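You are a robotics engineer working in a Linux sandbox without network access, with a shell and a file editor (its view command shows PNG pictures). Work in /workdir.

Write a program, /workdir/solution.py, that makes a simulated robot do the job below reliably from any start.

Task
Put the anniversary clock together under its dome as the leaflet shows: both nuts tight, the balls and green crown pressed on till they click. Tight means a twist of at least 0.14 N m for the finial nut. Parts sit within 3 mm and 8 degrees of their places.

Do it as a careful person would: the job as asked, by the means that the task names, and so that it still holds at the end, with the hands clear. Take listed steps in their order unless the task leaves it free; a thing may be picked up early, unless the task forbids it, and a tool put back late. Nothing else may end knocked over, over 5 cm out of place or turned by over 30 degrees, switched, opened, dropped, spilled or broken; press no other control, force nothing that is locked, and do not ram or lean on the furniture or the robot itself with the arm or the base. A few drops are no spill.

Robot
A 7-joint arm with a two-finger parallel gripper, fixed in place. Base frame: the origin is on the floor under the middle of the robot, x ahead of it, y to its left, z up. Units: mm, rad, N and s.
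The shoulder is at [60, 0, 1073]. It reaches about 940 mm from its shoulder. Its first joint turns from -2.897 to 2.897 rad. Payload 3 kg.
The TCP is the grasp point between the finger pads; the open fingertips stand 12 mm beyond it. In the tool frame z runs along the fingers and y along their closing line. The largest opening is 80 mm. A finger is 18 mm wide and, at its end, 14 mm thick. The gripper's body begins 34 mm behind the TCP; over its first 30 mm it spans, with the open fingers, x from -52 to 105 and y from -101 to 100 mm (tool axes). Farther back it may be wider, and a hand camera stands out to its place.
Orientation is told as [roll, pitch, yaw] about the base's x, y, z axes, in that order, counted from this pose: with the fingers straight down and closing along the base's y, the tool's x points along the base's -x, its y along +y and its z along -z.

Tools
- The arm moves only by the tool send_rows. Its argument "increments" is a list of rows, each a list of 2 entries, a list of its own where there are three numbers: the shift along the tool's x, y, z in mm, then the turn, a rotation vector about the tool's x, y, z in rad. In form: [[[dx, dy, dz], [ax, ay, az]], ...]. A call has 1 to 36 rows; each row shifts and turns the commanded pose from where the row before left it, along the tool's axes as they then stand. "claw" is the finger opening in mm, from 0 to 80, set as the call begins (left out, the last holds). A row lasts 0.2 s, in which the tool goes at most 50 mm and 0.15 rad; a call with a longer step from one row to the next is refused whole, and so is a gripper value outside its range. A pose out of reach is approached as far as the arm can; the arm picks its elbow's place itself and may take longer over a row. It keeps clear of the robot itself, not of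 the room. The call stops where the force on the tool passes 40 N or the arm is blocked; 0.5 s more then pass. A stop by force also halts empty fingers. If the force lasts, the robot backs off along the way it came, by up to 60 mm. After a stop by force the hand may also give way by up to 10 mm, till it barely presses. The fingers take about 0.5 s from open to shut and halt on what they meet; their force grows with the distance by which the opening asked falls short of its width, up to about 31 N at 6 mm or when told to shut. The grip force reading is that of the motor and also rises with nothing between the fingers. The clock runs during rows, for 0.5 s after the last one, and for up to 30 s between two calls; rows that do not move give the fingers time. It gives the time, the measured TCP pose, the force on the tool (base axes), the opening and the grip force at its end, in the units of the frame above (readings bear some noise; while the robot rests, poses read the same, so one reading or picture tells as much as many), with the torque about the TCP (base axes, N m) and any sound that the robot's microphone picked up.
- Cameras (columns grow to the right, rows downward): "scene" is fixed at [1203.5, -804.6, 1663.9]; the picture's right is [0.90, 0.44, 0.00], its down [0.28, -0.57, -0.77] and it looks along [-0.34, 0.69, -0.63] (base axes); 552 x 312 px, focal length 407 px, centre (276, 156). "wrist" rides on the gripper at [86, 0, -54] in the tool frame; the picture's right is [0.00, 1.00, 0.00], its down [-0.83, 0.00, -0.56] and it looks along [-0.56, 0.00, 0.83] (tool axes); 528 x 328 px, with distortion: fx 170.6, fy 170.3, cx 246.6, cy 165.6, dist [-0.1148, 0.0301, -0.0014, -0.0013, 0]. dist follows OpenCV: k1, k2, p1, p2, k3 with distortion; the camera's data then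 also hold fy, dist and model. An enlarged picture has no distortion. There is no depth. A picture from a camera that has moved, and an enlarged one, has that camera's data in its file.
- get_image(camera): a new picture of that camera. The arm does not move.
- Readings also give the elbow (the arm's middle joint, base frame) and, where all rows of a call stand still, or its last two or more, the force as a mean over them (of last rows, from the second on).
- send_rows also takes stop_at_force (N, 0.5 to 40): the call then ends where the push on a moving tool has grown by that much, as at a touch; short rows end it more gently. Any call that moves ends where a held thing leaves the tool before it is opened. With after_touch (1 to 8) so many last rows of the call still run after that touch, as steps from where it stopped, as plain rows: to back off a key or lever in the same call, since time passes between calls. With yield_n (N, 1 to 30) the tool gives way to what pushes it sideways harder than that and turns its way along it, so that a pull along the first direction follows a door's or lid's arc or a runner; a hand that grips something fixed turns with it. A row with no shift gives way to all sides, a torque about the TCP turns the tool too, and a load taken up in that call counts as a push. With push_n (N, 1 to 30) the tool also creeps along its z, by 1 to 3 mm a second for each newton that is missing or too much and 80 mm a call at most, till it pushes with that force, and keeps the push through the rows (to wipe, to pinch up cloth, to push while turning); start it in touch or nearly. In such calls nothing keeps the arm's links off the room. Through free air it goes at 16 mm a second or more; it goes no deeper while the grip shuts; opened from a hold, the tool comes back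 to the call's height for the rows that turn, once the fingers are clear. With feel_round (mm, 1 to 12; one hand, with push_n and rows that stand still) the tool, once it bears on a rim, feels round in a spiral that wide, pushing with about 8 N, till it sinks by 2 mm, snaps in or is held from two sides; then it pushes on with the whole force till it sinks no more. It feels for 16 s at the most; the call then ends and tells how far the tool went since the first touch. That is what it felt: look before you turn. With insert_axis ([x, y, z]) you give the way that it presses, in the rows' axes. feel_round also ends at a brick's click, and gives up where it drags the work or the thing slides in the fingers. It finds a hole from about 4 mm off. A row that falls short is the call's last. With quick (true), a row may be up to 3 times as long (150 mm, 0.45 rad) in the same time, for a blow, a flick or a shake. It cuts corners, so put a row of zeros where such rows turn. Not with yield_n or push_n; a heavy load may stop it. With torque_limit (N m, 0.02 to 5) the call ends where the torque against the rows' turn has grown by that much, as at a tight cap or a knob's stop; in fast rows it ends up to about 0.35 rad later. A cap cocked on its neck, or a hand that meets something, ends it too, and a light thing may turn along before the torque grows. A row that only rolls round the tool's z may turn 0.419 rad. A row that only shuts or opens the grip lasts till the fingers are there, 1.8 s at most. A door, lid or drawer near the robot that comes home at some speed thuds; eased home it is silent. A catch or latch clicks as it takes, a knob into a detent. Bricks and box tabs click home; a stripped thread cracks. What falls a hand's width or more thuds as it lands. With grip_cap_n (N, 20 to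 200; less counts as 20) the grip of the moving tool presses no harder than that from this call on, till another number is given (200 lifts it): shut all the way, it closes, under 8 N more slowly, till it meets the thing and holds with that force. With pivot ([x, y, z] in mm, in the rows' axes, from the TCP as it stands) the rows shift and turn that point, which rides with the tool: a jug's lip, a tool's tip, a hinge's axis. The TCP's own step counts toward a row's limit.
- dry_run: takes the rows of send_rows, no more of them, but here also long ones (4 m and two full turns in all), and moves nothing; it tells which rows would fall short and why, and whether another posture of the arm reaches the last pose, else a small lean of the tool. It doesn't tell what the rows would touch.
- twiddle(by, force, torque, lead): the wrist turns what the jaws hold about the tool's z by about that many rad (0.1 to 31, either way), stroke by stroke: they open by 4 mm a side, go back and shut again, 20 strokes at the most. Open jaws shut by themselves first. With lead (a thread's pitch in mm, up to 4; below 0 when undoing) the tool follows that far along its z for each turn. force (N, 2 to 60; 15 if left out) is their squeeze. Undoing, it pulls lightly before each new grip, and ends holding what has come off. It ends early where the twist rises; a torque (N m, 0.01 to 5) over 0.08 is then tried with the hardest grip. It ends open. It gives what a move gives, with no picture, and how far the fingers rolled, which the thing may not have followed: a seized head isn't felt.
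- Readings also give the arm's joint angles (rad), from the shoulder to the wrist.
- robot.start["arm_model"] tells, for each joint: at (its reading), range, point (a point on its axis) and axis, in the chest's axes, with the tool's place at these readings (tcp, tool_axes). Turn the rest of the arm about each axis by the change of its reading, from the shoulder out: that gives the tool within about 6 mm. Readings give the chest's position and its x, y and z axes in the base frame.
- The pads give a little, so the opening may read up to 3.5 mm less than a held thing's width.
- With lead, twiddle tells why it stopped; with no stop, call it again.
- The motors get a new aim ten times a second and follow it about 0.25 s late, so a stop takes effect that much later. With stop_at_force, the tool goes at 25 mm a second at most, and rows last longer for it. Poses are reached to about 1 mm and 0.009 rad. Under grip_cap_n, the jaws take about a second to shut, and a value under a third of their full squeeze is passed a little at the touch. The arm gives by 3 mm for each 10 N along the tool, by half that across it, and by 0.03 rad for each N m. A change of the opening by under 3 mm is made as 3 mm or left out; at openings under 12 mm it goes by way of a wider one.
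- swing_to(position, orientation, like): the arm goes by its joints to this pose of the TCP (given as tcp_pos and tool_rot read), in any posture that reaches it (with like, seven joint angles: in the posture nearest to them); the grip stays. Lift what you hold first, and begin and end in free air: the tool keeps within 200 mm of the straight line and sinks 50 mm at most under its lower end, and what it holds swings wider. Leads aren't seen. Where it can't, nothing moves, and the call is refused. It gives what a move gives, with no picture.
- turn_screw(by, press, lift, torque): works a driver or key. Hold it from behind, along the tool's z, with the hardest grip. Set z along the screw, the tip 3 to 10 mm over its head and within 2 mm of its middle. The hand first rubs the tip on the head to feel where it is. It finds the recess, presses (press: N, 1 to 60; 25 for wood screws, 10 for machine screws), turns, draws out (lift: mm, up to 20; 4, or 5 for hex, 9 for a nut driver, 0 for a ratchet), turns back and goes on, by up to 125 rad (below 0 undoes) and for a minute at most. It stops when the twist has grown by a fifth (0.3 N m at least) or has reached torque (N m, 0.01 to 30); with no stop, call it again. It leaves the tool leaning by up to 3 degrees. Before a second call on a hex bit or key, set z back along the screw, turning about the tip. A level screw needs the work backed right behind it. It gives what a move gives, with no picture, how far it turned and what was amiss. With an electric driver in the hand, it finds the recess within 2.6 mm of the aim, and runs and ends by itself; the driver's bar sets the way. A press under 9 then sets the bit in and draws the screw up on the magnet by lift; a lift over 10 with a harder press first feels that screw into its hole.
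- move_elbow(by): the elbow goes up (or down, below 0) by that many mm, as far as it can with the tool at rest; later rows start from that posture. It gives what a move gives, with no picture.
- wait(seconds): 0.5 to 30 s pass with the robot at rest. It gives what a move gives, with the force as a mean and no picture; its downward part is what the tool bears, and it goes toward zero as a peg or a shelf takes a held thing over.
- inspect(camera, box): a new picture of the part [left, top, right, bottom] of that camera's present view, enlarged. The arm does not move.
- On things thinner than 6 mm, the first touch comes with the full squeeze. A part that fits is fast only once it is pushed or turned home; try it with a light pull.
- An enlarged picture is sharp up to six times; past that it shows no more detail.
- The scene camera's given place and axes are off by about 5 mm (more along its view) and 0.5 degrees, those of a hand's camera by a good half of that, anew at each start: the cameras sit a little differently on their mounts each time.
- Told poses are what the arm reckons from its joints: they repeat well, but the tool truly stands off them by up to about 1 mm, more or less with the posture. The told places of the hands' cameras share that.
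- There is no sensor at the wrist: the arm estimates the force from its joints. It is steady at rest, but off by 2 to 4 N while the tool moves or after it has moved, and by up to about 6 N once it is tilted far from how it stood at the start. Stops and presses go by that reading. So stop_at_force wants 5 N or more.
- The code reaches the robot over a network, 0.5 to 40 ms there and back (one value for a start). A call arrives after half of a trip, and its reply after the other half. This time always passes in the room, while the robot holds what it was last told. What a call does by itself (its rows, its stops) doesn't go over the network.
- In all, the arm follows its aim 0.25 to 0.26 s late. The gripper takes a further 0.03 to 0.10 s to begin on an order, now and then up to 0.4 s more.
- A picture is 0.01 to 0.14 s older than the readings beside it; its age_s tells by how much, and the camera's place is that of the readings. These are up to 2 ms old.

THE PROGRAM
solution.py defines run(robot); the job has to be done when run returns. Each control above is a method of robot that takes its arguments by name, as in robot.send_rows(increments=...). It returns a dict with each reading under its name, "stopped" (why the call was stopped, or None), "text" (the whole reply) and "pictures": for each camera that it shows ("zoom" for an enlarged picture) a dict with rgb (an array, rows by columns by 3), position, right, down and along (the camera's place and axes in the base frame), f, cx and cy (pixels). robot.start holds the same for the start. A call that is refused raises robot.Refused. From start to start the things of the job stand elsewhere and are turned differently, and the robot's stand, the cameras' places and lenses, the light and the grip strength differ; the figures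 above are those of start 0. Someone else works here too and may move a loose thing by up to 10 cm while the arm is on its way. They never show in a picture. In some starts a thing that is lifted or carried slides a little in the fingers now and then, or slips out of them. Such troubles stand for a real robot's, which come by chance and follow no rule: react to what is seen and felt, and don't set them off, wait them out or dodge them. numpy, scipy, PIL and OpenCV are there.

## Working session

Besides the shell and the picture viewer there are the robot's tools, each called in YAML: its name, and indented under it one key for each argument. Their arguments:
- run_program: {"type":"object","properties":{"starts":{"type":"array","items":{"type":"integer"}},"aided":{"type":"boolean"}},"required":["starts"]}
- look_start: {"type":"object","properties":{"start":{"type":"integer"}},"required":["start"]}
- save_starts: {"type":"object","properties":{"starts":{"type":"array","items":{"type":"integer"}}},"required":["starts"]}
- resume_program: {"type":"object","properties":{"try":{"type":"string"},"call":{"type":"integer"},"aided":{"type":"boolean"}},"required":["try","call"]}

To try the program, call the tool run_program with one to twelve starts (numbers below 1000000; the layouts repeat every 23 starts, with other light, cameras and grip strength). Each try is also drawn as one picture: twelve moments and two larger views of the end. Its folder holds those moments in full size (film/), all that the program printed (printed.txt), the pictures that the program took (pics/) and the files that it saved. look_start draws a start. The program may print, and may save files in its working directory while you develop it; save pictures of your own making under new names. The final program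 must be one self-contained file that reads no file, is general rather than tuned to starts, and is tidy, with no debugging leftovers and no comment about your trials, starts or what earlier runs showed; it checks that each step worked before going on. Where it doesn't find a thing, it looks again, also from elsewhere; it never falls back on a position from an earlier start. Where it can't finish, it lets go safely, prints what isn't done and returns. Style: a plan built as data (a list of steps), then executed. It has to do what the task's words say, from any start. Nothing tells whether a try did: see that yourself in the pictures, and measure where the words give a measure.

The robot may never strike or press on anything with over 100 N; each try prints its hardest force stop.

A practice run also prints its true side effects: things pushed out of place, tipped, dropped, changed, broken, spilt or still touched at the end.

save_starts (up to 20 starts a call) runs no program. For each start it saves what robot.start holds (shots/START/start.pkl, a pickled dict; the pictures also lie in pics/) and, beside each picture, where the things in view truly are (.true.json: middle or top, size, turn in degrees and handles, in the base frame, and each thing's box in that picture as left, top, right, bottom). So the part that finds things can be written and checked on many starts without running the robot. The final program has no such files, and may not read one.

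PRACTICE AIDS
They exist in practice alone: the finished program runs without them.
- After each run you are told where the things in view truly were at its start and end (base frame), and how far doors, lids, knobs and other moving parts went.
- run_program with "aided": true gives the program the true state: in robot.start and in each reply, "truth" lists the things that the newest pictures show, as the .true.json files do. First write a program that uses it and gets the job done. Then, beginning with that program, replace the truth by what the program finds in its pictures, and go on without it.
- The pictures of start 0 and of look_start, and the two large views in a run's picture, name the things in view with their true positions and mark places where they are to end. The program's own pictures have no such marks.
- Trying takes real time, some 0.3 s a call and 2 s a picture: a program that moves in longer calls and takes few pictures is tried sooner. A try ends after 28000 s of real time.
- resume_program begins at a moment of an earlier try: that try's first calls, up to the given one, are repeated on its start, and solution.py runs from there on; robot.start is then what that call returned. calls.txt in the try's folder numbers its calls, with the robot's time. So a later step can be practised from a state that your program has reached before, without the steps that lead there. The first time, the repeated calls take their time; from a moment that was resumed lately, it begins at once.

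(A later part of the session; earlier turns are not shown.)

```bash
cd /workdir && cat src/f_room.py src/g_planner.py
```

```text
# ---------------------------------------------------------------------------
# Kinds of things, the ways to hold them, and what is known to stand where
# ---------------------------------------------------------------------------

ROUND = 24
UPRIGHT, LYING = np.eye(4), frame(turn=Y * np.pi / 2)


@dataclass(eq=False)
class Hold:
    """A way to hold a part: the tool's pose in the part's frame, and the part's width there."""
    pose: np.ndarray
    width: float
    cost: float = 0.0


def holds(point, width, leans, depths, spins=range(0, 360, 360 // ROUND), cost=0.0, asides=(0,)):
    """Holds across a part's axis. The hand spins about the axis and leans (degrees) about its closing line; the
    gripped point lies one of the depths beyond the TCP (the first is the best) and maybe aside from the pads' middle."""
    return [Hold(frame(point, Z * np.radians(spin)) @ frame(turn=Y * np.radians(lean)) @ frame(turn=HAND_DOWN)
                 @ frame((aside, 0, -depth)), width, cost + 0.05 * abs(depth - depths[0]))
            for spin in spins for lean in leans for depth in depths for aside in asides]


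@dataclass(eq=False)
class Kind:
    """turns: in how many equal steps about its axis it fits alike. rests: the turns in which it can lie.
    sections: the heights at which its colour is looked for. berth: the room to leave round it.
    holds: those to build it in with. pinch_at: where else it can be held to move it on the table."""
    name: str
    shape: Shape
    colour: str = "brass"
    count: int = 1
    turns: int = ROUND
    rests: tuple = (UPRIGHT,)
    either_way_up: bool = False
    sections: tuple = ()
    berth: float = 0.0
    holds: list = field(default_factory=list)
    pinch_at: tuple = ()


BASE = Kind("base", BASE_SHAPE, turns=2, sections=(8,))
PENDULUM = Kind("pendulum", PENDULUM_SHAPE, turns=4, pinch_at=(Z * 48,),
                holds=holds(Z * 48, 14.7, (0, -15, 15, -30, 30, 45), (3.5,)))
BALL = Kind("ball", BALL_SHAPE, "pale", 4, sections=(12,), pinch_at=(Z * 8.5,),
            holds=holds(Z * 8.5, 19, (-10, 10, -17, 17, -25, 25, 35), (5, 7.5))
            + holds(Z * 8.5, 19, (-12, 12, 20), (7,), cost=0.7, asides=(-3.5, 3.5)))
FOOT = Kind("foot", FOOT_SHAPE, count=2, rests=(UPRIGHT, LYING), either_way_up=True, pinch_at=(Z * 7,),
            holds=holds(Z * 6, 21, (0, -15, 15), (7.5, 9.5)) + holds(Z * 7.5, 21, (-30, 30), (9,))
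            + holds(Z * 6, 21, (-90, 90, -60, 60), (3.5, 7), cost=0.5))
PILLAR = Kind("pillar", PILLAR_SHAPE, "green", 2, rests=(UPRIGHT, LYING), either_way_up=True,
              pinch_at=(Z * 9, Z * 31, Z * 53), holds=holds(Z * 53, 15.7, (0, -90, 90), (3.5, 6))
              + holds(Z * 53, 15.7, (-15, 15, -30, 30, 45, 60, -60), (3.5, 7.5), cost=0.2))
PLATFORM = Kind("platform", PLATFORM_SHAPE, turns=2, sections=(3,), pinch_at=((-13, 0, 11), (13, 0, 11)),
                holds=holds(Z * 2, 34, (0, -15, 15), (11, 12.5), (0, 180))
                + holds(Z * 11, 31, (0, -15, 15, -30, 30), (7, 9.5), (90, 270), cost=0.5)
                + holds(Z * 2, 34, (0,), (11, 12.5), (0, 180), cost=0.8, asides=(-28, 28)))
NUT = Kind("nut", NUT_SHAPE, count=2, rests=(UPRIGHT, LYING), pinch_at=(Z * 6.4, Z * 20),
           holds=holds(Z * 6.4, 19, (0, -90, 90), (3.5, 7))
           + holds(Z * 6.4, 19, (-75, 75, -60, 60, 45, -45), (5, 7.5), cost=1.0))
MOVEMENT = Kind("movement", MOVEMENT_SHAPE, "any", turns=1, sections=(6, 30, 55), pinch_at=(Z * 81.7,),
                holds=holds(Z * 54, 32.8, (0, -15, 15, -30, 30), (3.5,), (0, 180))
                + holds(Z * 41, 60, (-28, 28), (6,), (90, 270), cost=0.8))
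CROWN = Kind("crown", CROWN_SHAPE, "green", rests=(UPRIGHT, frame(turn=Y * np.radians(97))), pinch_at=(Z * 7, Z * 19),
             holds=holds(Z * 9, 17, (0, -90, 90), (3.5, 5.5, 7))
             + holds(Z * 9, 17, (-75, 75, -60, 60, 45, -45), (5.5, 8), cost=1.0))
DOME = Kind("dome", DOME_SHAPE, "any", sections=(2,), berth=4,
            holds=holds(Z * 230, 23, (0, -15, 15, -30, 30, 45, -45, 60, -60), (3.5,)))
BOARD = Kind("board", BOARD_SHAPE, "wood", turns=2)
REST = Kind("rest", REST_SHAPE, "any", turns=2, sections=(4,))
LEAFLET = Kind("leaflet", LEAFLET_SHAPE, "pale", turns=1, sections=(4,), berth=3)
COLUMN = Kind("robot's own column", Shape([Lathe([(100, -333), (100, 70)])], step=10.0), berth=10)
PARTS = (BASE, PENDULUM, BALL, FOOT, PILLAR, PLATFORM, NUT, MOVEMENT, CROWN, DOME)


@dataclass(eq=False)
class Thing:
    """doubt: by how far its pose may be off. built: it is on the clock. fast: nothing more is to be done to it.
    views: the pictures that it was last measured in. members: the things that it stands for, where it is a group."""
    kind: Kind
    pose: np.ndarray
    doubt: float = 0.0
    built: bool = False
    fast: bool = False
    views: tuple = ()
    members: tuple = ()

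    @property
    def middle(self):
        return carry(self.pose, self.kind.shape.middle)

    @property
    def corners(self):
        return carry(self.pose, np.concatenate(self.kind.shape.hulls))

    @property
    def tilt(self):
        return angle_between(self.pose[:3, 2], Z)


def distance_from(thing, points):
    """How far the points lie outside the thing's outline as seen from above."""
    outline = cv2.convexHull(np.float32(thing.corners[:, :2]))
    return -np.array([cv2.pointPolygonTest(outline, (float(x), float(y)), True) for x, y, _ in points])


def pinches(thing):
    """Holds from any side on a thing as it lies; those that close square on its surface are the best."""
    skin, found = carry(thing.pose, thing.kind.shape.skin), []
    for rank, point in enumerate(carry(thing.pose, np.reshape(thing.kind.pinch_at, (-1, 3)))):
        for yaw, pitch, depth in grid(np.radians(range(0, 360, 15)), np.radians([0, -15, 15, -30, 30, 40]), (5, 8)):
            tool = hand_at(point, yaw, pitch) @ frame(-Z * depth)
            x, y, z = carry(inverse(tool), skin).T
            across = y[(np.abs(x) < 9) & (z < 12) & (z > -5)]
            askew = abs(np.sin(2 * angle_between(tool[:3, 1], thing.pose[:3, 2])))
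            found.append(Hold(inverse(thing.pose) @ tool @ frame(Y * (across.min() + across.max()) / 2), np.ptp(across),
                              1 + askew + abs(tool[:3, 1] @ thing.pose[:3, 2]) + 0.3 * rank + 0.05 * depth))
    return found


class Room:
    """The things on the table, and the one in the hand with the hold on it."""

    def __init__(self):
        self.table = 740.0
        self.things, self.lost = [], []
        self.bare_points = np.zeros((0, 3))
        self.held, self.grasp = None, None

    def all(self, kind):
        return [thing for thing in self.things if thing.kind is kind]

    def loose(self, kind):
        return [thing for thing in self.all(kind) if not thing.built]

    def built(self):
        return [thing for thing in self.things if thing.built]

    def missing(self, kinds):
        return [kind for kind in kinds if len(self.all(kind)) < kind.count]

    def standing(self, *without):
        return [thing for thing in self.things if thing is not self.held and thing not in without]

    def group(self, kind):
        """As one thing: the pendulum with its balls, or the base with all that is fixed to it."""
        root = self.all(kind)[0]
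        members = [thing for thing in self.built()
                   if (thing.kind in (PENDULUM, BALL)) == (kind is PENDULUM) and thing.kind is not DOME]
        pieces = [(thing.kind.shape, inverse(root.pose) @ thing.pose) for thing in members]
        shape = Shape([solid for shape, pose in pieces for solid in placed(shape.solids, pose)],
                      [mark for shape, pose in pieces for mark in placed(shape.marks, pose)], kind.shape.step)
        return Thing(replace(kind, shape=shape), root.pose, built=True, members=tuple(members))

    def put(self, thing, pose):
        """Note a new pose. A group takes its members along, and the base all that is built on it."""
        change = pose @ inverse(thing.pose)
        riders = self.built() if any(member.kind is BASE for member in thing.members) else thing.members
        for rider in riders:
            rider.pose = change @ rider.pose
        thing.pose = pose

    def lose(self, thing):
        """Note that a thing is not where it was thought to be."""
        self.lost.append(thing)
        if thing in self.things:
            self.things.remove(thing)
        if thing is self.held:
            self.held = None


class Obstacles:
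    """Things and the table, as something to keep clear of."""

    FAR = 25.0

    def __init__(self, things, table, berth=lambda thing: thing.kind.berth + thing.doubt):
        self.table = table
        self.things = [(thing.middle, thing.kind.shape.radius, carry(thing.pose, thing.kind.shape.skin), berth(thing))
                       for thing in things]

    def clearance(self, shape, pose):
        """The least gap between the shape at this pose and the things."""
        middle, least = carry(pose, shape.middle), self.FAR
        for centre, radius, skin, berth in self.things:
            if np.linalg.norm(centre - middle) < shape.radius + radius + berth + self.FAR:
                least = min(least, shape.outside(pose, skin, least + berth).min() - berth)
        return least

    def headroom(self, shape, poses):
        """The gap between the shape and the table at each pose, less an allowance for errors in its turn."""
        corners = np.concatenate(shape.hulls)
        heights = poses[..., 2, :3] @ corners.T + poses[..., 2, 3:] - 0.025 * np.linalg.norm(corners, axis=1)
        return heights.min(-1) - self.table

    def link_clearance(self, links):
        """The least gap between the forearm, given as points, and the table or the things."""
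        least = links[..., 2].min() - self.table
        for centre, radius, skin, berth in self.things:
            near = links[np.linalg.norm(links - centre, axis=-1) < radius + LINK_RADIUS + berth + self.FAR]
            if len(near):
                least = min(least, cdist(near, skin[::4]).min() - berth)
        return least - LINK_RADIUS


# ---------------------------------------------------------------------------
# Planning: holds, viewpoints and routes
# ---------------------------------------------------------------------------

HOVER, LIFT, WAY_GAP, CRUISE = 70.0, 50.0, 18.0, 100.0


@dataclass(eq=False)
class Seat:
    """Where a part is to be let go, from how high it has to come straight down, and how far it then slides by itself."""
    pose: np.ndarray
    travel: float = 0.0
    cost: float = 0.0
    slide: float = 0.0


@dataclass(eq=False)
class Access:
    """How the hand gets at a part: its pose and opening, and the arm's posture."""
    pose: np.ndarray
    angles: np.ndarray
    opening: float
    cost: float


@dataclass(eq=False)
class Move:
    hold: Hold
    seat: Seat
    take: Access
    put: Access
    cost: float


class Planner:
    def __init__(self, arm, camera, room):
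        self.arm, self.joints, self.camera, self.room = arm, arm.joints, camera, room

    def obstacles(self, *without):
        column = Thing(COLUMN, frame(self.joints.shoulder))
        return Obstacles(self.room.standing(*without) + [column], self.room.table)

    def postures(self, poses):
        """For each tool pose the joint angles, and a cost that is infinite where it can't be reached."""
        flat = np.reshape(poses, (-1, 4, 4))
        _, first, back = np.unique(np.round(flat.reshape(-1, 16), 2) + 0.0, axis=0, return_index=True, return_inverse=True)
        flat = flat[first]
        angles, costs = np.zeros((len(flat), 7)), np.full(len(flat), np.inf)
        above = (Obstacles([], self.room.table).headroom(hand_shape(30), flat) > -0.5) & (flat[:, 2, 2] < 0.2)
        if above.any():
            angles[above], reached = self.joints.solve(flat[above])
            slack = np.minimum(angles - self.joints.low, self.joints.high - angles)[above]
            cost = (0.4 * np.arccos(np.clip(-flat[above, 2, 2], -1, 1)) + 12 * (np.maximum(0.35 - slack, 0) ** 2).sum(1)
                    + np.abs(angles[above]) @ (0, 0, 0.5, 0, 0.15, 0, 0) + np.maximum(0.3 - angles[above, 5], 0))
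            costs[above] = np.where(reached, cost, np.inf)
        return angles[back.ravel()].reshape(*np.shape(poses)[:-2], 7), costs[back.ravel()].reshape(np.shape(poses)[:-2])

    def access(self, pose, angles, width, others, part, rise):
        """Check the ways along the fingers and straight up from a hold on a part; None where they are blocked."""
        along = [backed(pose, by) for by in (0, 15, 35, HOVER)]
        above = [raised(pose, by) for by in np.linspace(0, rise, 2 + int(rise / 30))[1:]]
        part = Obstacles([part], self.room.table, lambda _: -6)
        best = None
        for spare in (7.0, 3.5) if width else (0.0,):
            opening, least = min(round(width + 2 * spare), 80), 10.0
            for obstacles, path in ((others, along + above), (part, along)):
                for step in path:
                    floor = 0.8 if obstacles is others else 7
                    room = obstacles.clearance(hand_shape(opening), step) if least > 0 else 0
                    least = min(least, room) if room > floor else 0
            cost = 0.25 * max(4 - least, 0) ** 2 + 0.03 * (10 - least) + 0.2 * (spare == 3.5)
            if least > 0 and (best is None or cost < best.cost):
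                best = Access(pose, angles, opening, cost)
            if least >= 4:
                break
        if best is not None:
            ends, reached = self.joints.solve([along[-1], above[-1]], angles)
            if (reached.all() and np.abs(ends - angles).max() < 1.0
                    and others.link_clearance(self.joints.links(np.r_[ends, [angles]])) > 0):
                return best
        return None

    def reach(self, thing, choices, rise=10.0):
        """The best of some holds on a thing that stays where it is, with its access; None where there is none."""
        poses = thing.pose @ np.reshape([hold.pose for hold in choices], (-1, 4, 4))
        angles, costs = self.postures(poses)
        costs = costs + [hold.cost for hold in choices] + 0.02 * np.abs(angles - self.arm.angles).sum(1)
        others, best, least = self.obstacles(thing), None, np.inf
        for index in np.argsort(costs):
            if costs[index] >= least:
                break
            access = self.access(poses[index], angles[index], choices[index].width, others, thing, rise)
            if access and costs[index] + access.cost < least:
                best, least = (choices[index], access), costs[index] + access.cost
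        return best

    def move(self, thing, seats, choices):
        """The best way to bring a thing to one of the seats in one of the holds; None where there is none."""
        in_hand, kind = thing is self.room.held, thing.kind
        others = self.obstacles(thing)
        grips = np.array([hold.pose for hold in choices])
        take_angles, take_costs = (np.array([self.arm.angles]), np.zeros(1)) if in_hand else self.postures(thing.pose @ grips)
        usable = np.flatnonzero(np.isfinite(take_costs))
        goals = [replace(seat, pose=seat.pose @ frame(turn=Z * 2 * np.pi * k / kind.turns))
                 for seat in seats for k in range(kind.turns if seat.pose[2, 2] > 0.9 else 1)]
        if not len(usable) or not goals:
            return None
        puts = np.array([goal.pose for goal in goals])[:, None] @ grips[usable]
        put_angles, costs = self.postures(puts)
        costs = (costs + (take_costs + [hold.cost for hold in choices])[usable] + [[goal.cost] for goal in goals]
                 + 0.04 * np.abs(put_angles - take_angles[usable]).sum(-1))
        known = {}

        def checked(pose, angles, width, place, rise):
            key = (np.round(pose, 1) + 0.0).tobytes()
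            if key not in known:
                known[key] = self.access(pose, angles, width, others, Thing(kind, place), rise)
            return known[key]

        best = None
        for row, column in zip(*np.unravel_index(np.argsort(costs, axis=None), costs.shape)):
            if costs[row, column] >= (best.cost if best else np.inf):
                break
            goal, index = goals[row], usable[column]
            hold = choices[index]
            take = (Access(self.arm.pose, self.arm.angles, hold.width, 0.0) if in_hand
                    else checked(thing.pose @ hold.pose, take_angles[index], hold.width, thing.pose, LIFT))
            put = take and checked(puts[row, column], put_angles[row, column], hold.width, goal.pose, goal.travel + LIFT)
            if put and (best is None or costs[row, column] + take.cost + put.cost < best.cost):
                best = Move(hold, goal, take, put, costs[row, column] + take.cost + put.cost)
        return best

    def free_spots(self, thing, count=3):
        """Points of the bare table, well apart, with room round them and in easy reach."""
        points = self.room.bare_points
        room = np.min([distance_from(other, points) for other in self.room.standing(thing)], axis=0) - thing.kind.shape.radius
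        merit = np.minimum(room, 110) - 0.3 * np.abs(np.linalg.norm((points - self.joints.shoulder)[:, :2], axis=1) - 520)
        merit[room < 15] = -np.inf
        chosen = []
        while len(chosen) < count and np.isfinite(merit).any():
            chosen.append(points[np.argmax(merit)])
            merit[np.linalg.norm(points - chosen[-1], axis=1) < 80] = -np.inf
        return [np.array([*point[:2], self.room.table]) for point in chosen]

    def table_seats(self, thing, rest):
        """Seats at any heading on free spots of the table, for the thing in one of its resting turns.
        A lying thing keeps the side down that is down now, or else the one away from the hand."""
        down = -thing.pose[2, :3] if thing is not self.room.held else self.room.grasp.pose[:3, 2]
        turn = rest if rest is UPRIGHT else rest @ frame(turn=-Z * heading(down))
        yaws = [0] if rest is UPRIGHT and thing.kind.turns == ROUND else np.radians(range(0, 360, 30))
        return [Seat(shifted(resting(thing.kind.shape, frame(turn=Z * yaw) @ turn), spot), 0.0, 0.1 * rank)
                for rank, spot in enumerate(self.free_spots(thing)) for yaw in yaws]

    def bodies(self):
        """The shapes that move with the tool, with their poses in its frame."""
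        hand = [(hand_shape(round(self.arm.opening)), np.eye(4))]
        return hand + ([(self.room.held.kind.shape, inverse(self.room.grasp.pose))] if self.room.held else [])

    def room_at(self, obstacles, poses, allowances=0.0, enough=-np.inf):
        """The least gap, plus each pose's allowance, round the hand and what it holds. It stops under enough."""
        poses = np.reshape(poses, (-1, 4, 4))
        allowances = np.broadcast_to(allowances, len(poses))
        least = min((obstacles.headroom(shape, poses @ place) + allowances).min() for shape, place in self.bodies())
        for (pose, allowance), (shape, place) in itertools.product(zip(poses, allowances), self.bodies()):
            if least >= enough:
                least = min(least, obstacles.clearance(shape, pose @ place) + allowance)
        return least

    def viewpoints(self, thing, distance, pitches=(0.0, -0.3, 0.3), row=-0.1):
        """Tool poses, with their postures, that show the thing, each from another direction than those before.
        row tells how far down the picture it is to appear, in focal lengths."""
        target, mount = thing.middle, self.camera.mount
        outward = heading(target - self.joints.shoulder)
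        poses = np.array([hand_at((0, 0, 0), outward + yaw, pitch)
                          for yaw in np.radians(range(0, 360, 30)) for pitch in pitches for _ in range(3)])
        ranges = distance + np.resize([0, 50, 120], len(poses))
        sights = poses[:, :3, :3] @ mount[:3, :3] @ unit([0, row, 1])
        poses[:, :3, 3] = target - sights * ranges[:, None] - poses[:, :3, :3] @ mount[:3, 3]
        angles, costs = self.postures(poses)
        costs = (0.3 * costs + (ranges - distance) / 100 + 0.05 * np.abs(angles - self.arm.angles).sum(1)
                 + np.tile(np.repeat(0.15 * np.arange(len(pitches)), 3), 12))
        dots = thing.corners[::max(1, len(thing.corners) // 20)]
        obstacles, checked = self.obstacles(), set()
        while np.isfinite(costs).any():
            index = int(np.argmin(costs))
            if index in checked:
                yield poses[index], angles[index]
                costs = costs + 6 * np.maximum(sights @ sights[index] - 0.45, 0) ** 2
                costs[index] = np.inf
            elif (self.room_at(obstacles, poses[index], 0, WAY_GAP) < WAY_GAP
                  or obstacles.link_clearance(self.joints.links(angles[index])) < 0):
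                costs[index] = np.inf
            else:
                eye = (poses[index] @ mount)[:3, 3]
                costs[index] += 3 * np.any([other.kind.shape.hides(other.pose, dots, eye) for other
                                            in self.room.standing(thing, *thing.members)] or [[0]], axis=0).mean()
                costs[index] += 0.02 * (WAY_GAP - min(self.room_at(self.round_dome(), poses[index]), WAY_GAP))
                checked.add(index)

    def round_dome(self):
        """The loose dome with a wide berth, since it is tall and may have been moved."""
        return Obstacles([dome for dome in self.room.loose(DOME) if dome is not self.room.held], 0.0, lambda _: 70)

    def room_along(self, obstacles, poses, enough):
        """The least gap along a way, which may be as tight near its ends as it is at them."""
        allowances = np.zeros(len(poses))
        for end in (poses[0], poses[-1]):
            away = np.linalg.norm((poses - end)[:, :3] * (80, 80, 80, 1), axis=(1, 2))
            allowances = np.maximum(allowances, WAY_GAP - self.room_at(obstacles, end) - 0.15 * away)
        return self.room_at(obstacles, poses, allowances, enough)

    def route(self, goal, angles):
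        """The postures at the corners of the lowest clear way from here to the goal: up, across and down."""
        ends, obstacles, shoulder = (self.arm.pose, goal), self.obstacles(), self.joints.shoulder
        lowest = min(end[2, 3] for end in ends)
        if gap(goal[:3, 3], self.arm.pose[:3, 3]) > 100:
            lowest = max(lowest, *(end[2, 3] + CRUISE - obstacles.headroom(shape, end @ place)
                                   for end in ends for shape, place in self.bodies()))
        best, widest = None, WAY_GAP / 2
        for rise, inward in itertools.product((0, 40, 90, 150, 220, 300, 380), (0, 0.6)):
            vias = [shifted(end, Z * max(lowest + rise - end[2, 3], 0) - level(heading(end[:3, 3] - shoulder))
                            * inward * (gap(end[:3, 3], shoulder) - 550)) for end in ends]
            postures, reached = self.joints.solve(vias, [self.arm.angles, angles])
            corners = [self.arm.angles, *postures, angles]
            way = np.concatenate([[self.arm.angles]] + [joint_line(*pair) for pair in zip(corners, corners[1:])])
            if not reached.all() or obstacles.link_clearance(self.joints.links(way[::3])) < -10:
                continue
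            poses = self.joints.forward(way)[0]
            least = self.room_along(obstacles, poses, min(widest, WAY_GAP - 3))
            if least > WAY_GAP - 3 and self.room_along(self.round_dome(), poses[::3], 0) > 0:
                return corners
            if min(least, WAY_GAP - 3) > widest:
                best, widest = corners, least
        return best

    def travel(self, goal, near=None):
        """Bring the tool to a pose in free air, in a posture near the given one."""
        corners = self.route(goal, self.joints.solve(goal, near)[0][0])
        if corners is None:
            raise NoWay("there is no clear way for the arm")
        stops = [stop for start, end in zip(corners, corners[1:]) if np.linalg.norm((end - start) * LEVERS) > 8
                 for stop in joint_line(start, end, 650)][:-1] + corners[-1:]
        for pose, posture in zip([*self.joints.forward(stops)[0][:-1], goal], stops):
            if not self.arm.swing(pose, posture):
                raise Trouble(f"the arm was stopped on its way ({self.arm.reply['stopped']})")
```

```bash
cd /workdir && cat src/h_chart.py src/i_eyes.py
```

```text
# ---------------------------------------------------------------------------
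# Finding things on the table by their colours
# ---------------------------------------------------------------------------

# Each colour's tones (light, warm, green) beside the table's, and their spread.
COLOURS = {"table": ((-0.1, 0.0, 0.0), (0.3, 0.06, 0.04)),
           "pale": ((0.3, 0.27, 0.03), (0.5, 0.12, 0.04)),
           "wood": ((0.3, 0.69, 0.12), (0.25, 0.13, 0.04)),
           "brass": ((-0.3, 1.05, 0.3), (0.4, 0.3, 0.12)),
           "green": ((-0.5, 0.15, 0.37), (0.4, 0.24, 0.12))}


def table_tones(views):
    tones = np.concatenate([view.tones[::8, ::8].reshape(-1, 3) for view in views])
    return np.median(tones[tones[:, 1] < np.percentile(tones[:, 1], 15) + 0.1], axis=0)


def colour_shares(view, reference):
    """For each colour, how likely each pixel is to show it. Shiny parts may mirror other colours."""
    tones = view.softened(1.0) - reference.astype(np.float32)
    likely = {name: (1 + (((tones - np.float32(mean)) / np.float32(spread)) ** 2).sum(2) / 4) ** -3.5 / np.prod(spread)
              for name, (mean, spread) in COLOURS.items()}
    total = sum(likely.values())
    shares = {name: np.float32(value / total) for name, value in likely.items()}
    ground = shares["table"] + shares["wood"]
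    for name in ("brass", "green"):
        shares[name] = 0.6 * shares[name] + 0.4 * (1 - ground)
    return dict(shares, any=1 - shares["table"], ground=ground)


class Chart:
    """Level maps, at any height, of the colours that some enlarged pictures show round a point of the table."""

    CELL = 3.0

    def __init__(self, views, reference, table):
        self.views, self.shares = views, [colour_shares(view, reference) for view in views]
        self.clear = [np.ones(view.rgb.shape[:2], np.float32) for view in views]
        self.covered, seen = set(), []
        for view, shares, clear in zip(views, self.shares, self.clear):
            for shape, pose in view.screens:
                self.blank(view, clear, shape, pose)
            seen.append(view.on_plane(8 * np.argwhere((shares["table"] * clear)[::8, ::8].T > 0.7), table))
        low, high = np.percentile(np.concatenate(seen), (0.2, 99.8), axis=0).clip(-1200, 1200)
        self.origin = np.array([low[0] - 30, low[1] - 30, table])
        self.size = tuple(int((span + 60) / self.CELL) for span in (high - low)[:2])

    @staticmethod
    def blank(view, clear, shape, pose):
        for hull in shape.hulls:
            corners = cv2.convexHull(np.int32(np.clip(view.project(carry(pose, hull)), -2e4, 2e4)))
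            cv2.fillConvexPoly(clear, corners, 0.0)
            cv2.polylines(clear, [corners], True, 0.0, 5)

    def cover(self, things):
        """Leave known things out of the maps, but for those that others may show on or through."""
        for thing in things:
            if thing not in self.covered and thing.kind not in (BOARD, REST, DOME):
                self.covered.add(thing)
                for view, clear in zip(self.views, self.clear):
                    view.screens.append((thing.kind.shape, thing.pose))
                    self.blank(view, clear, thing.kind.shape, thing.pose)

    def layer(self, colour, height):
        """For each cell at this height, the share of the pictures in which it has the colour."""
        total = np.zeros((*self.size[::-1], 2), np.float32)
        for view, shares, clear in zip(self.views, self.shares, self.clear):
            corners = view.on_plane(grid([0, view.size[0]], [0, view.size[1]]), self.origin[2] + height)
            corners = np.clip((corners - self.origin)[:, :2] / self.CELL, 0, self.size).astype(int)
            (left, top), (right, bottom) = corners.min(0), corners.max(0)
            if right > left and bottom > top:
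                lens = np.array([[view.focal[0], 0, view.centre[0]], [0, view.focal[1], view.centre[1]], [0, 0, 1]])
                first = self.origin + (left * self.CELL, top * self.CELL, height)
                mapping = lens @ view.pose[:3, :3].T @ np.c_[X * self.CELL, Y * self.CELL, first - view.eye]
                total[top:bottom, left:right] += cv2.warpPerspective(
                    cv2.merge([shares[colour] * clear, clear]), mapping, (int(right - left), int(bottom - top)),
                    flags=cv2.INTER_LINEAR | cv2.WARP_INVERSE_MAP)
        return total[..., 0] / np.maximum(total[..., 1], 0.5)

    def bare_points(self):
        """Points of the table that are bare for some way round."""
        bare = cv2.erode(np.uint8(self.layer("table", 0) > 0.45), np.ones((25, 25)), borderValue=0)
        return self.origin + np.argwhere(bare[::10, ::10].T) @ np.array([X, Y]) * 10 * self.CELL

    def stencil(self, kind, pose, height):
        """Weights for the cells in the shape's section at this height, and for those in a band round it."""
        cells = int(kind.shape.radius / self.CELL) + 5
        steps = np.arange(-cells, cells + 1) * self.CELL
        points = grid(steps, steps, [height])
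        if kind is DOME:
            outside = np.abs(np.hypot(*points.T[:2]) - DOME_SHAPE.high[0] + 1) - 2
        elif kind is LEAFLET:
            along, behind, _ = carry(inverse(pose), points).T
            outside = np.where(behind < 15, np.maximum(np.abs(along) - LEAFLET_SHAPE.high[0], -behind), np.inf)
        else:
            outside = kind.shape.outside(pose, points)
        return [np.float32(zone / max(zone.sum(), 1)).reshape(len(steps), -1).T
                for zone in (outside < 0, (outside > 3) & (outside < 10))]

    def sites(self, kind, boards):
        """The likeliest places for things of this kind, each as how well its colour fits and the poses worth a try."""
        colours = kind.colour, "ground" if kind.holds and kind.colour != "any" else "table"
        cells = grid(*[np.arange(size) * self.CELL for size in self.size], [BOARD_TOP / 2]) + self.origin
        on_board = np.zeros(self.size[::-1], bool)
        for board in boards:
            on_board |= (BOARD_SHAPE.outside(board.pose, cells, 0) < 0).reshape(self.size).T

        @functools.cache
        def layer(colour, height):
            low = self.layer(colour, height)
            return np.where(on_board, self.layer(colour, height + BOARD_TOP), low) if boards else low

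        choices, maps = [], []
        for rest in kind.rests:
            for poses in yaw_groups(kind, rest):
                pose = poses[len(poses) // 2]
                top = Thing(kind, pose).corners[:, 2].max()
                heights = kind.sections or ([8] if top < 25 else [3, round(0.5 * top), round(0.9 * top)])
                maps.append(sum(cv2.filter2D(layer(colour, height), -1, weights, borderType=cv2.BORDER_CONSTANT)
                                for height in heights
                                for colour, weights in zip(colours, self.stencil(kind, pose, height))) / len(heights) - 1)
                choices.append(poses)
        maps = np.array(maps)
        best, found = maps.max(0), []
        while len(found) < kind.count + 4 and best.max() > 0.55 * (found[kind.count - 1][0] if len(found) >= kind.count else 0.1):
            row, column = np.unravel_index(np.argmax(best), best.shape)
            place = self.origin + np.array([column, row, 0]) * self.CELL
            fits = maps[:, max(row - 1, 0):row + 2, max(column - 1, 0):column + 2].max((1, 2))
            found.append((best[row, column], [shifted(pose, place) for poses, fit in zip(choices, fits)
                                              if fit > 0.8 * fits.max() for pose in poses]))
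            cv2.circle(best, (int(column), int(row)), int(max(0.8 * kind.shape.radius, 15) / self.CELL), -1.0, -1)
        return found

    def views_of(self, thing):
        """The pictures that show most of a thing, and how many whole pictures of it they come to."""
        points = carry(thing.pose, thing.kind.shape.skin[::7])
        shares = np.array([(view.shows(view.project(points)) * sample(clear, view.project(points))).mean()
                           for view, clear in zip(self.views, self.clear)])
        order = np.argsort(-shares * [view.scale(thing.middle) ** 0.3 for view in self.views])
        order = order[(np.cumsum(shares[order]) < 3.2) & (shares[order] > 0.3 * shares.max())]
        return [self.views[index] for index in order], shares[order].sum()


def yaw_groups(kind, rest):
    """A resting thing's poses at all its different headings, in groups that look much alike from afar."""
    turns = kind.turns if rest is UPRIGHT else 1
    if turns == ROUND:
        return [[resting(kind.shape, rest)]]
    reach = np.linalg.norm(Thing(kind, resting(kind.shape, rest)).corners[:, :2], axis=1).max()
    groups = int(np.clip(reach / 2, 12, 60) / turns + 0.5)
    steps = groups * int(np.ceil(2 * np.pi * max(reach, 15) / (5 * turns * groups)))
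    return np.reshape([resting(kind.shape, frame(turn=Z * 2 * np.pi * k / (turns * steps)) @ rest)
                       for k in range(steps)], (groups, -1, 4, 4))


def props_under(part, things):
    """The board or the rest, where the part may lie on it."""
    return [prop for prop in things if prop.kind in (BOARD, REST) and part.kind.pinch_at
            and distance_from(prop, [part.middle])[0] < part.kind.shape.radius + 3]


def identify(kind, poses, views, props):
    """The pose, near one of the given ones or on a prop above it, that suits the edges best, and how well."""
    shape = kind.shape
    loose = 1.0 * (bool(props) and kind is PLATFORM)
    lifts = np.arange(0, 20, 3.0) if loose else [0] + [BOARD_TOP for prop in props if prop.kind is BOARD]
    shifts = np.concatenate([flat_grid(6 + 0.15 * min(shape.radius, 50), 1.5) + Z * lift for lift in lifts])
    support = np.array([edge_support(shape, pose, views, shifts, 1.0) for pose in poses])
    tries = []
    for row in np.argsort(-support.max(1))[:3]:
        pose = shifted(poses[row], shifts[np.argmax(support[row])])
        spin = 0.1 * (kind.turns < ROUND or pose[2, 2] < 0.9)
        tries.append(refine(shape, pose, views, [3, 3, 4 * loose, 0.2 * loose, 0.2 * loose, spin],
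                            reaches=(4.0, 2.0, 1.0, 0.6)[1 - int(loose or kind is LEAFLET):]))
    return max(((edge_support(shape, pose, views)[0], pose) for pose in tries), key=lambda pair: pair[0])


def candidates(chart, kind, room):
    """Things of this kind that the chart may show, each with a score from its colour and its edges."""
    found = []
    for fit, poses in chart.sites(kind, room.all(BOARD)):
        guess = Thing(kind, poses[0])
        views, sightings = chart.views_of(guess)
        support, pose = identify(kind, poses, views, props_under(guess, room.standing()))
        found.append((support * min(sightings, 2) / 2 + fit, Thing(kind, pose, doubt=4.0)))
    return found


def overlap(first, second):
    """Whether two things would stand in one another."""
    small, large = sorted((first, second), key=lambda thing: thing.kind.shape.radius)
    if gap(small.middle, large.middle) < 12 and not {small.kind, large.kind} & {BOARD, REST}:
        return True
    return (large.kind.shape.outside(large.pose, carry(small.pose, small.kind.shape.skin)) < -1).mean() > 0.15


SEARCH_ROUNDS = ((LEAFLET, BASE, BOARD, DOME), (REST, MOVEMENT), (PLATFORM, PENDULUM, PILLAR), (CROWN, NUT, FOOT, BALL))


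def search(chart, room, wanted, least):
    """Add to the room what it lacks of the wanted kinds and scores well enough in the chart, large things first."""
    for kinds in SEARCH_ROUNDS:
        chart.cover(room.standing())
        found = [entry for kind in room.missing(kinds) if kind in wanted for entry in candidates(chart, kind, room)]
        for score, thing in sorted(found, key=lambda entry: -entry[0]):
            if score > least and room.missing([thing.kind]) and not any(overlap(thing, other) for other in room.standing()):
                room.things.append(thing)


# ---------------------------------------------------------------------------
# Looking: over the whole table, and at single things from close by
# ---------------------------------------------------------------------------

AGREES = 0.25
OVERVIEW_HEIGHT = 390.0
OVERVIEW_BOXES = [(left, top, left + 200, top + 124) for left in (47, 247) for top in (0, 120)]


class Eyes:
    def __init__(self, arm, camera, room, planner):
        self.arm, self.camera, self.room, self.planner = arm, camera, room, planner
        self.foot = np.array([*arm.joints.shoulder[:2], room.table])
        self.sector = self.table_sector(View(arm.robot.start["pictures"]["scene"]))

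    def table_sector(self, view):
        """The first and last heading from the robot under which the table, the bluest thing there, lies in reach."""
        headings = np.radians(np.arange(-150, 151, 2))
        pixels = view.project(self.foot + np.arange(350, 901, 25)[:, None] * np.array([[level(way)] for way in headings]))
        blue = sample(view.tones, pixels)[..., 1] < np.percentile(view.tones[..., 1], 8) + 0.13
        found = headings[(blue & view.shows(pixels)).mean(1) > 0.25]
        return (found.min(), found.max()) if len(found) > 15 else (headings.min(), headings.max())

    def overlook(self, way, distance):
        self.planner.travel(hand_at(self.foot + level(way) * distance + Z * OVERVIEW_HEIGHT, way, 0.3))
        self.camera.take()

    def chart(self, first, last, distance):
        """Picture the table from a row of high viewpoints between two headings."""
        ways = np.linspace(first, last, int(np.ceil((last - first) / 0.45)) + 1)
        views = []
        for way in ways if self.arm.angles[0] < ways.mean() else ways[::-1]:
            self.overlook(way, distance)
            views += [self.camera.take(box) for box in OVERVIEW_BOXES]
        return Chart(views, table_tones(views), self.room.table)

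    def charts(self, near=None):
        """Charts from ever other viewpoints, the first round a given point, each with the score to ask for in it."""
        if near is not None:
            way = heading(near - self.foot)
            yield self.chart(way - 0.25, way + 0.25, np.clip(gap(near, self.foot) - 30, 400, 680)), 1.0
        for inset, distance in ((0.2, 585), (0.05, 690), (0.35, 450)):
            yield self.chart(self.sector[0] + inset, self.sector[1] - inset, distance), 0.65

    def survey(self):
        """Learn how the camera sits, and find everything on the table."""
        arm, camera, room = self.arm, self.camera, self.room
        arm.follow([raised(arm.pose, max(room.table + OVERVIEW_HEIGHT - arm.pose[2, 3], 0))])
        self.overlook(np.mean(self.sector), 585)
        for opening in (24, 80):
            arm.grip(opening)
            camera.sight_fingers()
        camera.find_fingers()
        camera.calibrate()
        wanted = sum(SEARCH_ROUNDS, ())
        for chart, least in self.charts():
            search(chart, room, wanted, least)
            room.bare_points = max(room.bare_points, chart.bare_points(), key=len)
            if not room.missing(wanted):
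                break
        if room.missing(PARTS):
            raise Trouble("not found: " + ", ".join(kind.name for kind in room.missing(PARTS)))
        base = room.all(BASE)[0]
        views = [self.look_at(base) for _ in self.tour(base, 3, 260)]
        base.pose = camera.calibrate(self.locate(base, views, 8, [2, 2, 2, 0, 0, 0.1]), views)
        base.built, base.fast, base.doubt = True, True, 0.0
        for thing in room.standing(base):
            thing.pose = raised(thing.pose, base.pose[2, 3] - room.table)
        room.table = base.pose[2, 3]

    def find_again(self, thing):
        """Search for a lost thing, first where it last was."""
        room = self.room
        for chart, least in self.charts(thing.middle):
            if thing.members:
                clock = room.group(BASE)
                chart.cover(room.standing(*room.built()))
                score, found = max(candidates(chart, clock.kind, room) or [(0, None)], key=lambda entry: entry[0])
                if score > least:
                    twins = [found.pose @ quarter(k) for k in (0, 2)]
                    room.put(clock, min(twins, key=lambda pose: angle_between(pose[:3, 0], clock.pose[:3, 0])))
                    return
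            else:
                search(chart, room, [thing.kind], least)
                if not room.missing([thing.kind]):
                    return
        raise Trouble(f"the {thing.kind.name} can't be found")

    def tour(self, thing, count, distance=None, **options):
        """Take the hand to some viewpoints on the thing, pausing at each."""
        viewpoints = self.planner.viewpoints(thing, distance or 150 + 1.2 * thing.kind.shape.radius, **options)
        for pose, angles in itertools.islice(viewpoints, count + 4):
            try:
                self.planner.travel(pose, angles)
            except NoWay:
                continue
            yield pose
            count -= 1
            if not count:
                return

    def look_at(self, thing, border=12):
        """An enlarged picture of the thing from where the hand is."""
        view = self.camera.aimed_at(thing.corners, border)
        if self.room.held:
            self.room.held.pose = self.camera.tool_in(view) @ inverse(self.room.grasp.pose)
        view.screens += [(other.kind.shape, other.pose) for other in self.room.things
                         if other is not thing and other not in thing.members and other.kind is not DOME]
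        return view

    def in_sight(self, thing):
        points = carry(thing.pose, thing.kind.shape.skin[::5])
        return self.camera.lens.shows(self.camera.pixels_from(self.arm.pose, points)).mean() > (
            0.2 if thing.kind is LEAFLET else 0.6)

    def neighbours(self, thing):
        """The loose things that the hand comes near when it takes this one."""
        return [other for other in self.room.standing(thing, *self.room.built())
                if distance_from(other, [thing.middle])[0] < (125 if other.kind.shape.high[2] > 40 else 45)]

    def locate(self, thing, views, reach, freedom=None):
        """The pose near its present one in which a standing thing suits the pictures best."""
        shape, pose = thing.kind.shape, thing.pose
        spin = 0.1 * (thing.kind.turns < ROUND or thing.tilt > 0.1)
        if freedom is None and thing.kind is PLATFORM and props_under(thing, self.room.things):
            freedom = [2, 2, 2, 0.05, 0.05, spin]
        spins = np.array([0, -1, 1, -2, 2, -3, 3]) * 1.3 / shape.radius if spin else [0]
        pose = best_match(shape, [turned(pose, Z * spin, thing.middle) for spin in spins], views, flat_grid(reach, 0.5), 0.4)
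        return refine(shape, pose, views, freedom or [2, 2, 0.2, 0, 0, spin])

    def measure(self, thing, viewpoints=0):
        """Measure a thing and its neighbours from some new viewpoints, or add the view from here to the last ones."""
        watched = {other: [] for other in [thing] + self.neighbours(thing)}
        for _ in self.tour(thing, viewpoints) if viewpoints else [None]:
            for other, views in watched.items():
                if other is thing or self.in_sight(other):
                    views.append(self.look_at(other))
        if not watched[thing]:
            raise NoWay(f"there is no view of the {thing.kind.name}")
        gone = [other for other, views in watched.items() if views and not self.update(other, views, not viewpoints)]
        for other in gone:
            self.room.lose(other)
        if gone:
            raise Trouble(f"the {gone[0].kind.name} is not where it was")

    def update(self, thing, views, adding):
        """Note the pose that the pictures give. Tells whether they show the thing there."""
        shape = thing.kind.shape
        views = [view for view in views if len(view.outline(shape, thing.pose)[0]) > 25]
        if not views:
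            return True
        every = (*thing.views, *views) if adding else tuple(views)
        pose = self.locate(thing, every, 2 if adding and thing.views else 8)
        if edge_support(shape, pose, views[-1:])[0] < AGREES:
            return False
        self.room.put(thing, pose)
        thing.views, thing.doubt = every, min(thing.doubt, 0.5 if len(every) > 1 else 2.0)
        return True

    def check_held(self):
        """Measure how the held part sits in the fingers."""
        thing = self.room.held
        thing.pose = self.arm.pose @ inverse(self.room.grasp.pose)
        view = self.look_at(thing, 20)
        shape, tool = thing.kind.shape, self.camera.tool_in(view)
        pads, swing = carry(tool, Z * 3.5), 1.0 * (thing.kind is not BALL)
        steps = np.arange(-6, 7) * min(1.2 / shape.radius, 0.06) if swing else [0]
        pose = best_match(shape, [turned(thing.pose, tool[:3, 1] * step, pads) for step in steps], [view],
                          flat_grid(6, 0.5, tool[:3, 0], tool[:3, 2]), 0.3)
        pose = refine(shape, pose, [view], [1.5, 0.2, 1.5, 0.01 * swing, 0.05 * swing, 0.01 * swing], tool[:3, :3], pads)
        if edge_support(shape, pose, [view])[0] < AGREES:
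            raise Trouble(f"the {thing.kind.name} does not sit in the fingers as it should")
        thing.pose, self.room.grasp = pose, Hold(inverse(pose) @ tool, self.room.grasp.width)

    def height_over(self, part, highest=12.0):
        """How far above its noted pose a built-in part shows. Raises where it doesn't show there at all."""
        shape, views = part.kind.shape, [self.look_at(part, 20)]
        shifts = grid(*[np.arange(-1, 1.1, 0.5)] * 2, np.arange(-3, highest + 0.1, 0.5))
        for _ in itertools.chain([None], self.tour(part, 2)):
            views += [] if _ is None else [self.look_at(part, 20)]
            pose = best_match(shape, [part.pose], views[-2:], shifts, 0.3)
            height = pose[2, 3] - part.pose[2, 3]
            support = edge_support(shape, pose, views[-2:])[0]
            if support > AGREES and (abs(height) < 1.6 or len(views) > 2):
                return height
        self.room.lose(part)
        raise Trouble(f"the {part.kind.name} is not on the clock")
```

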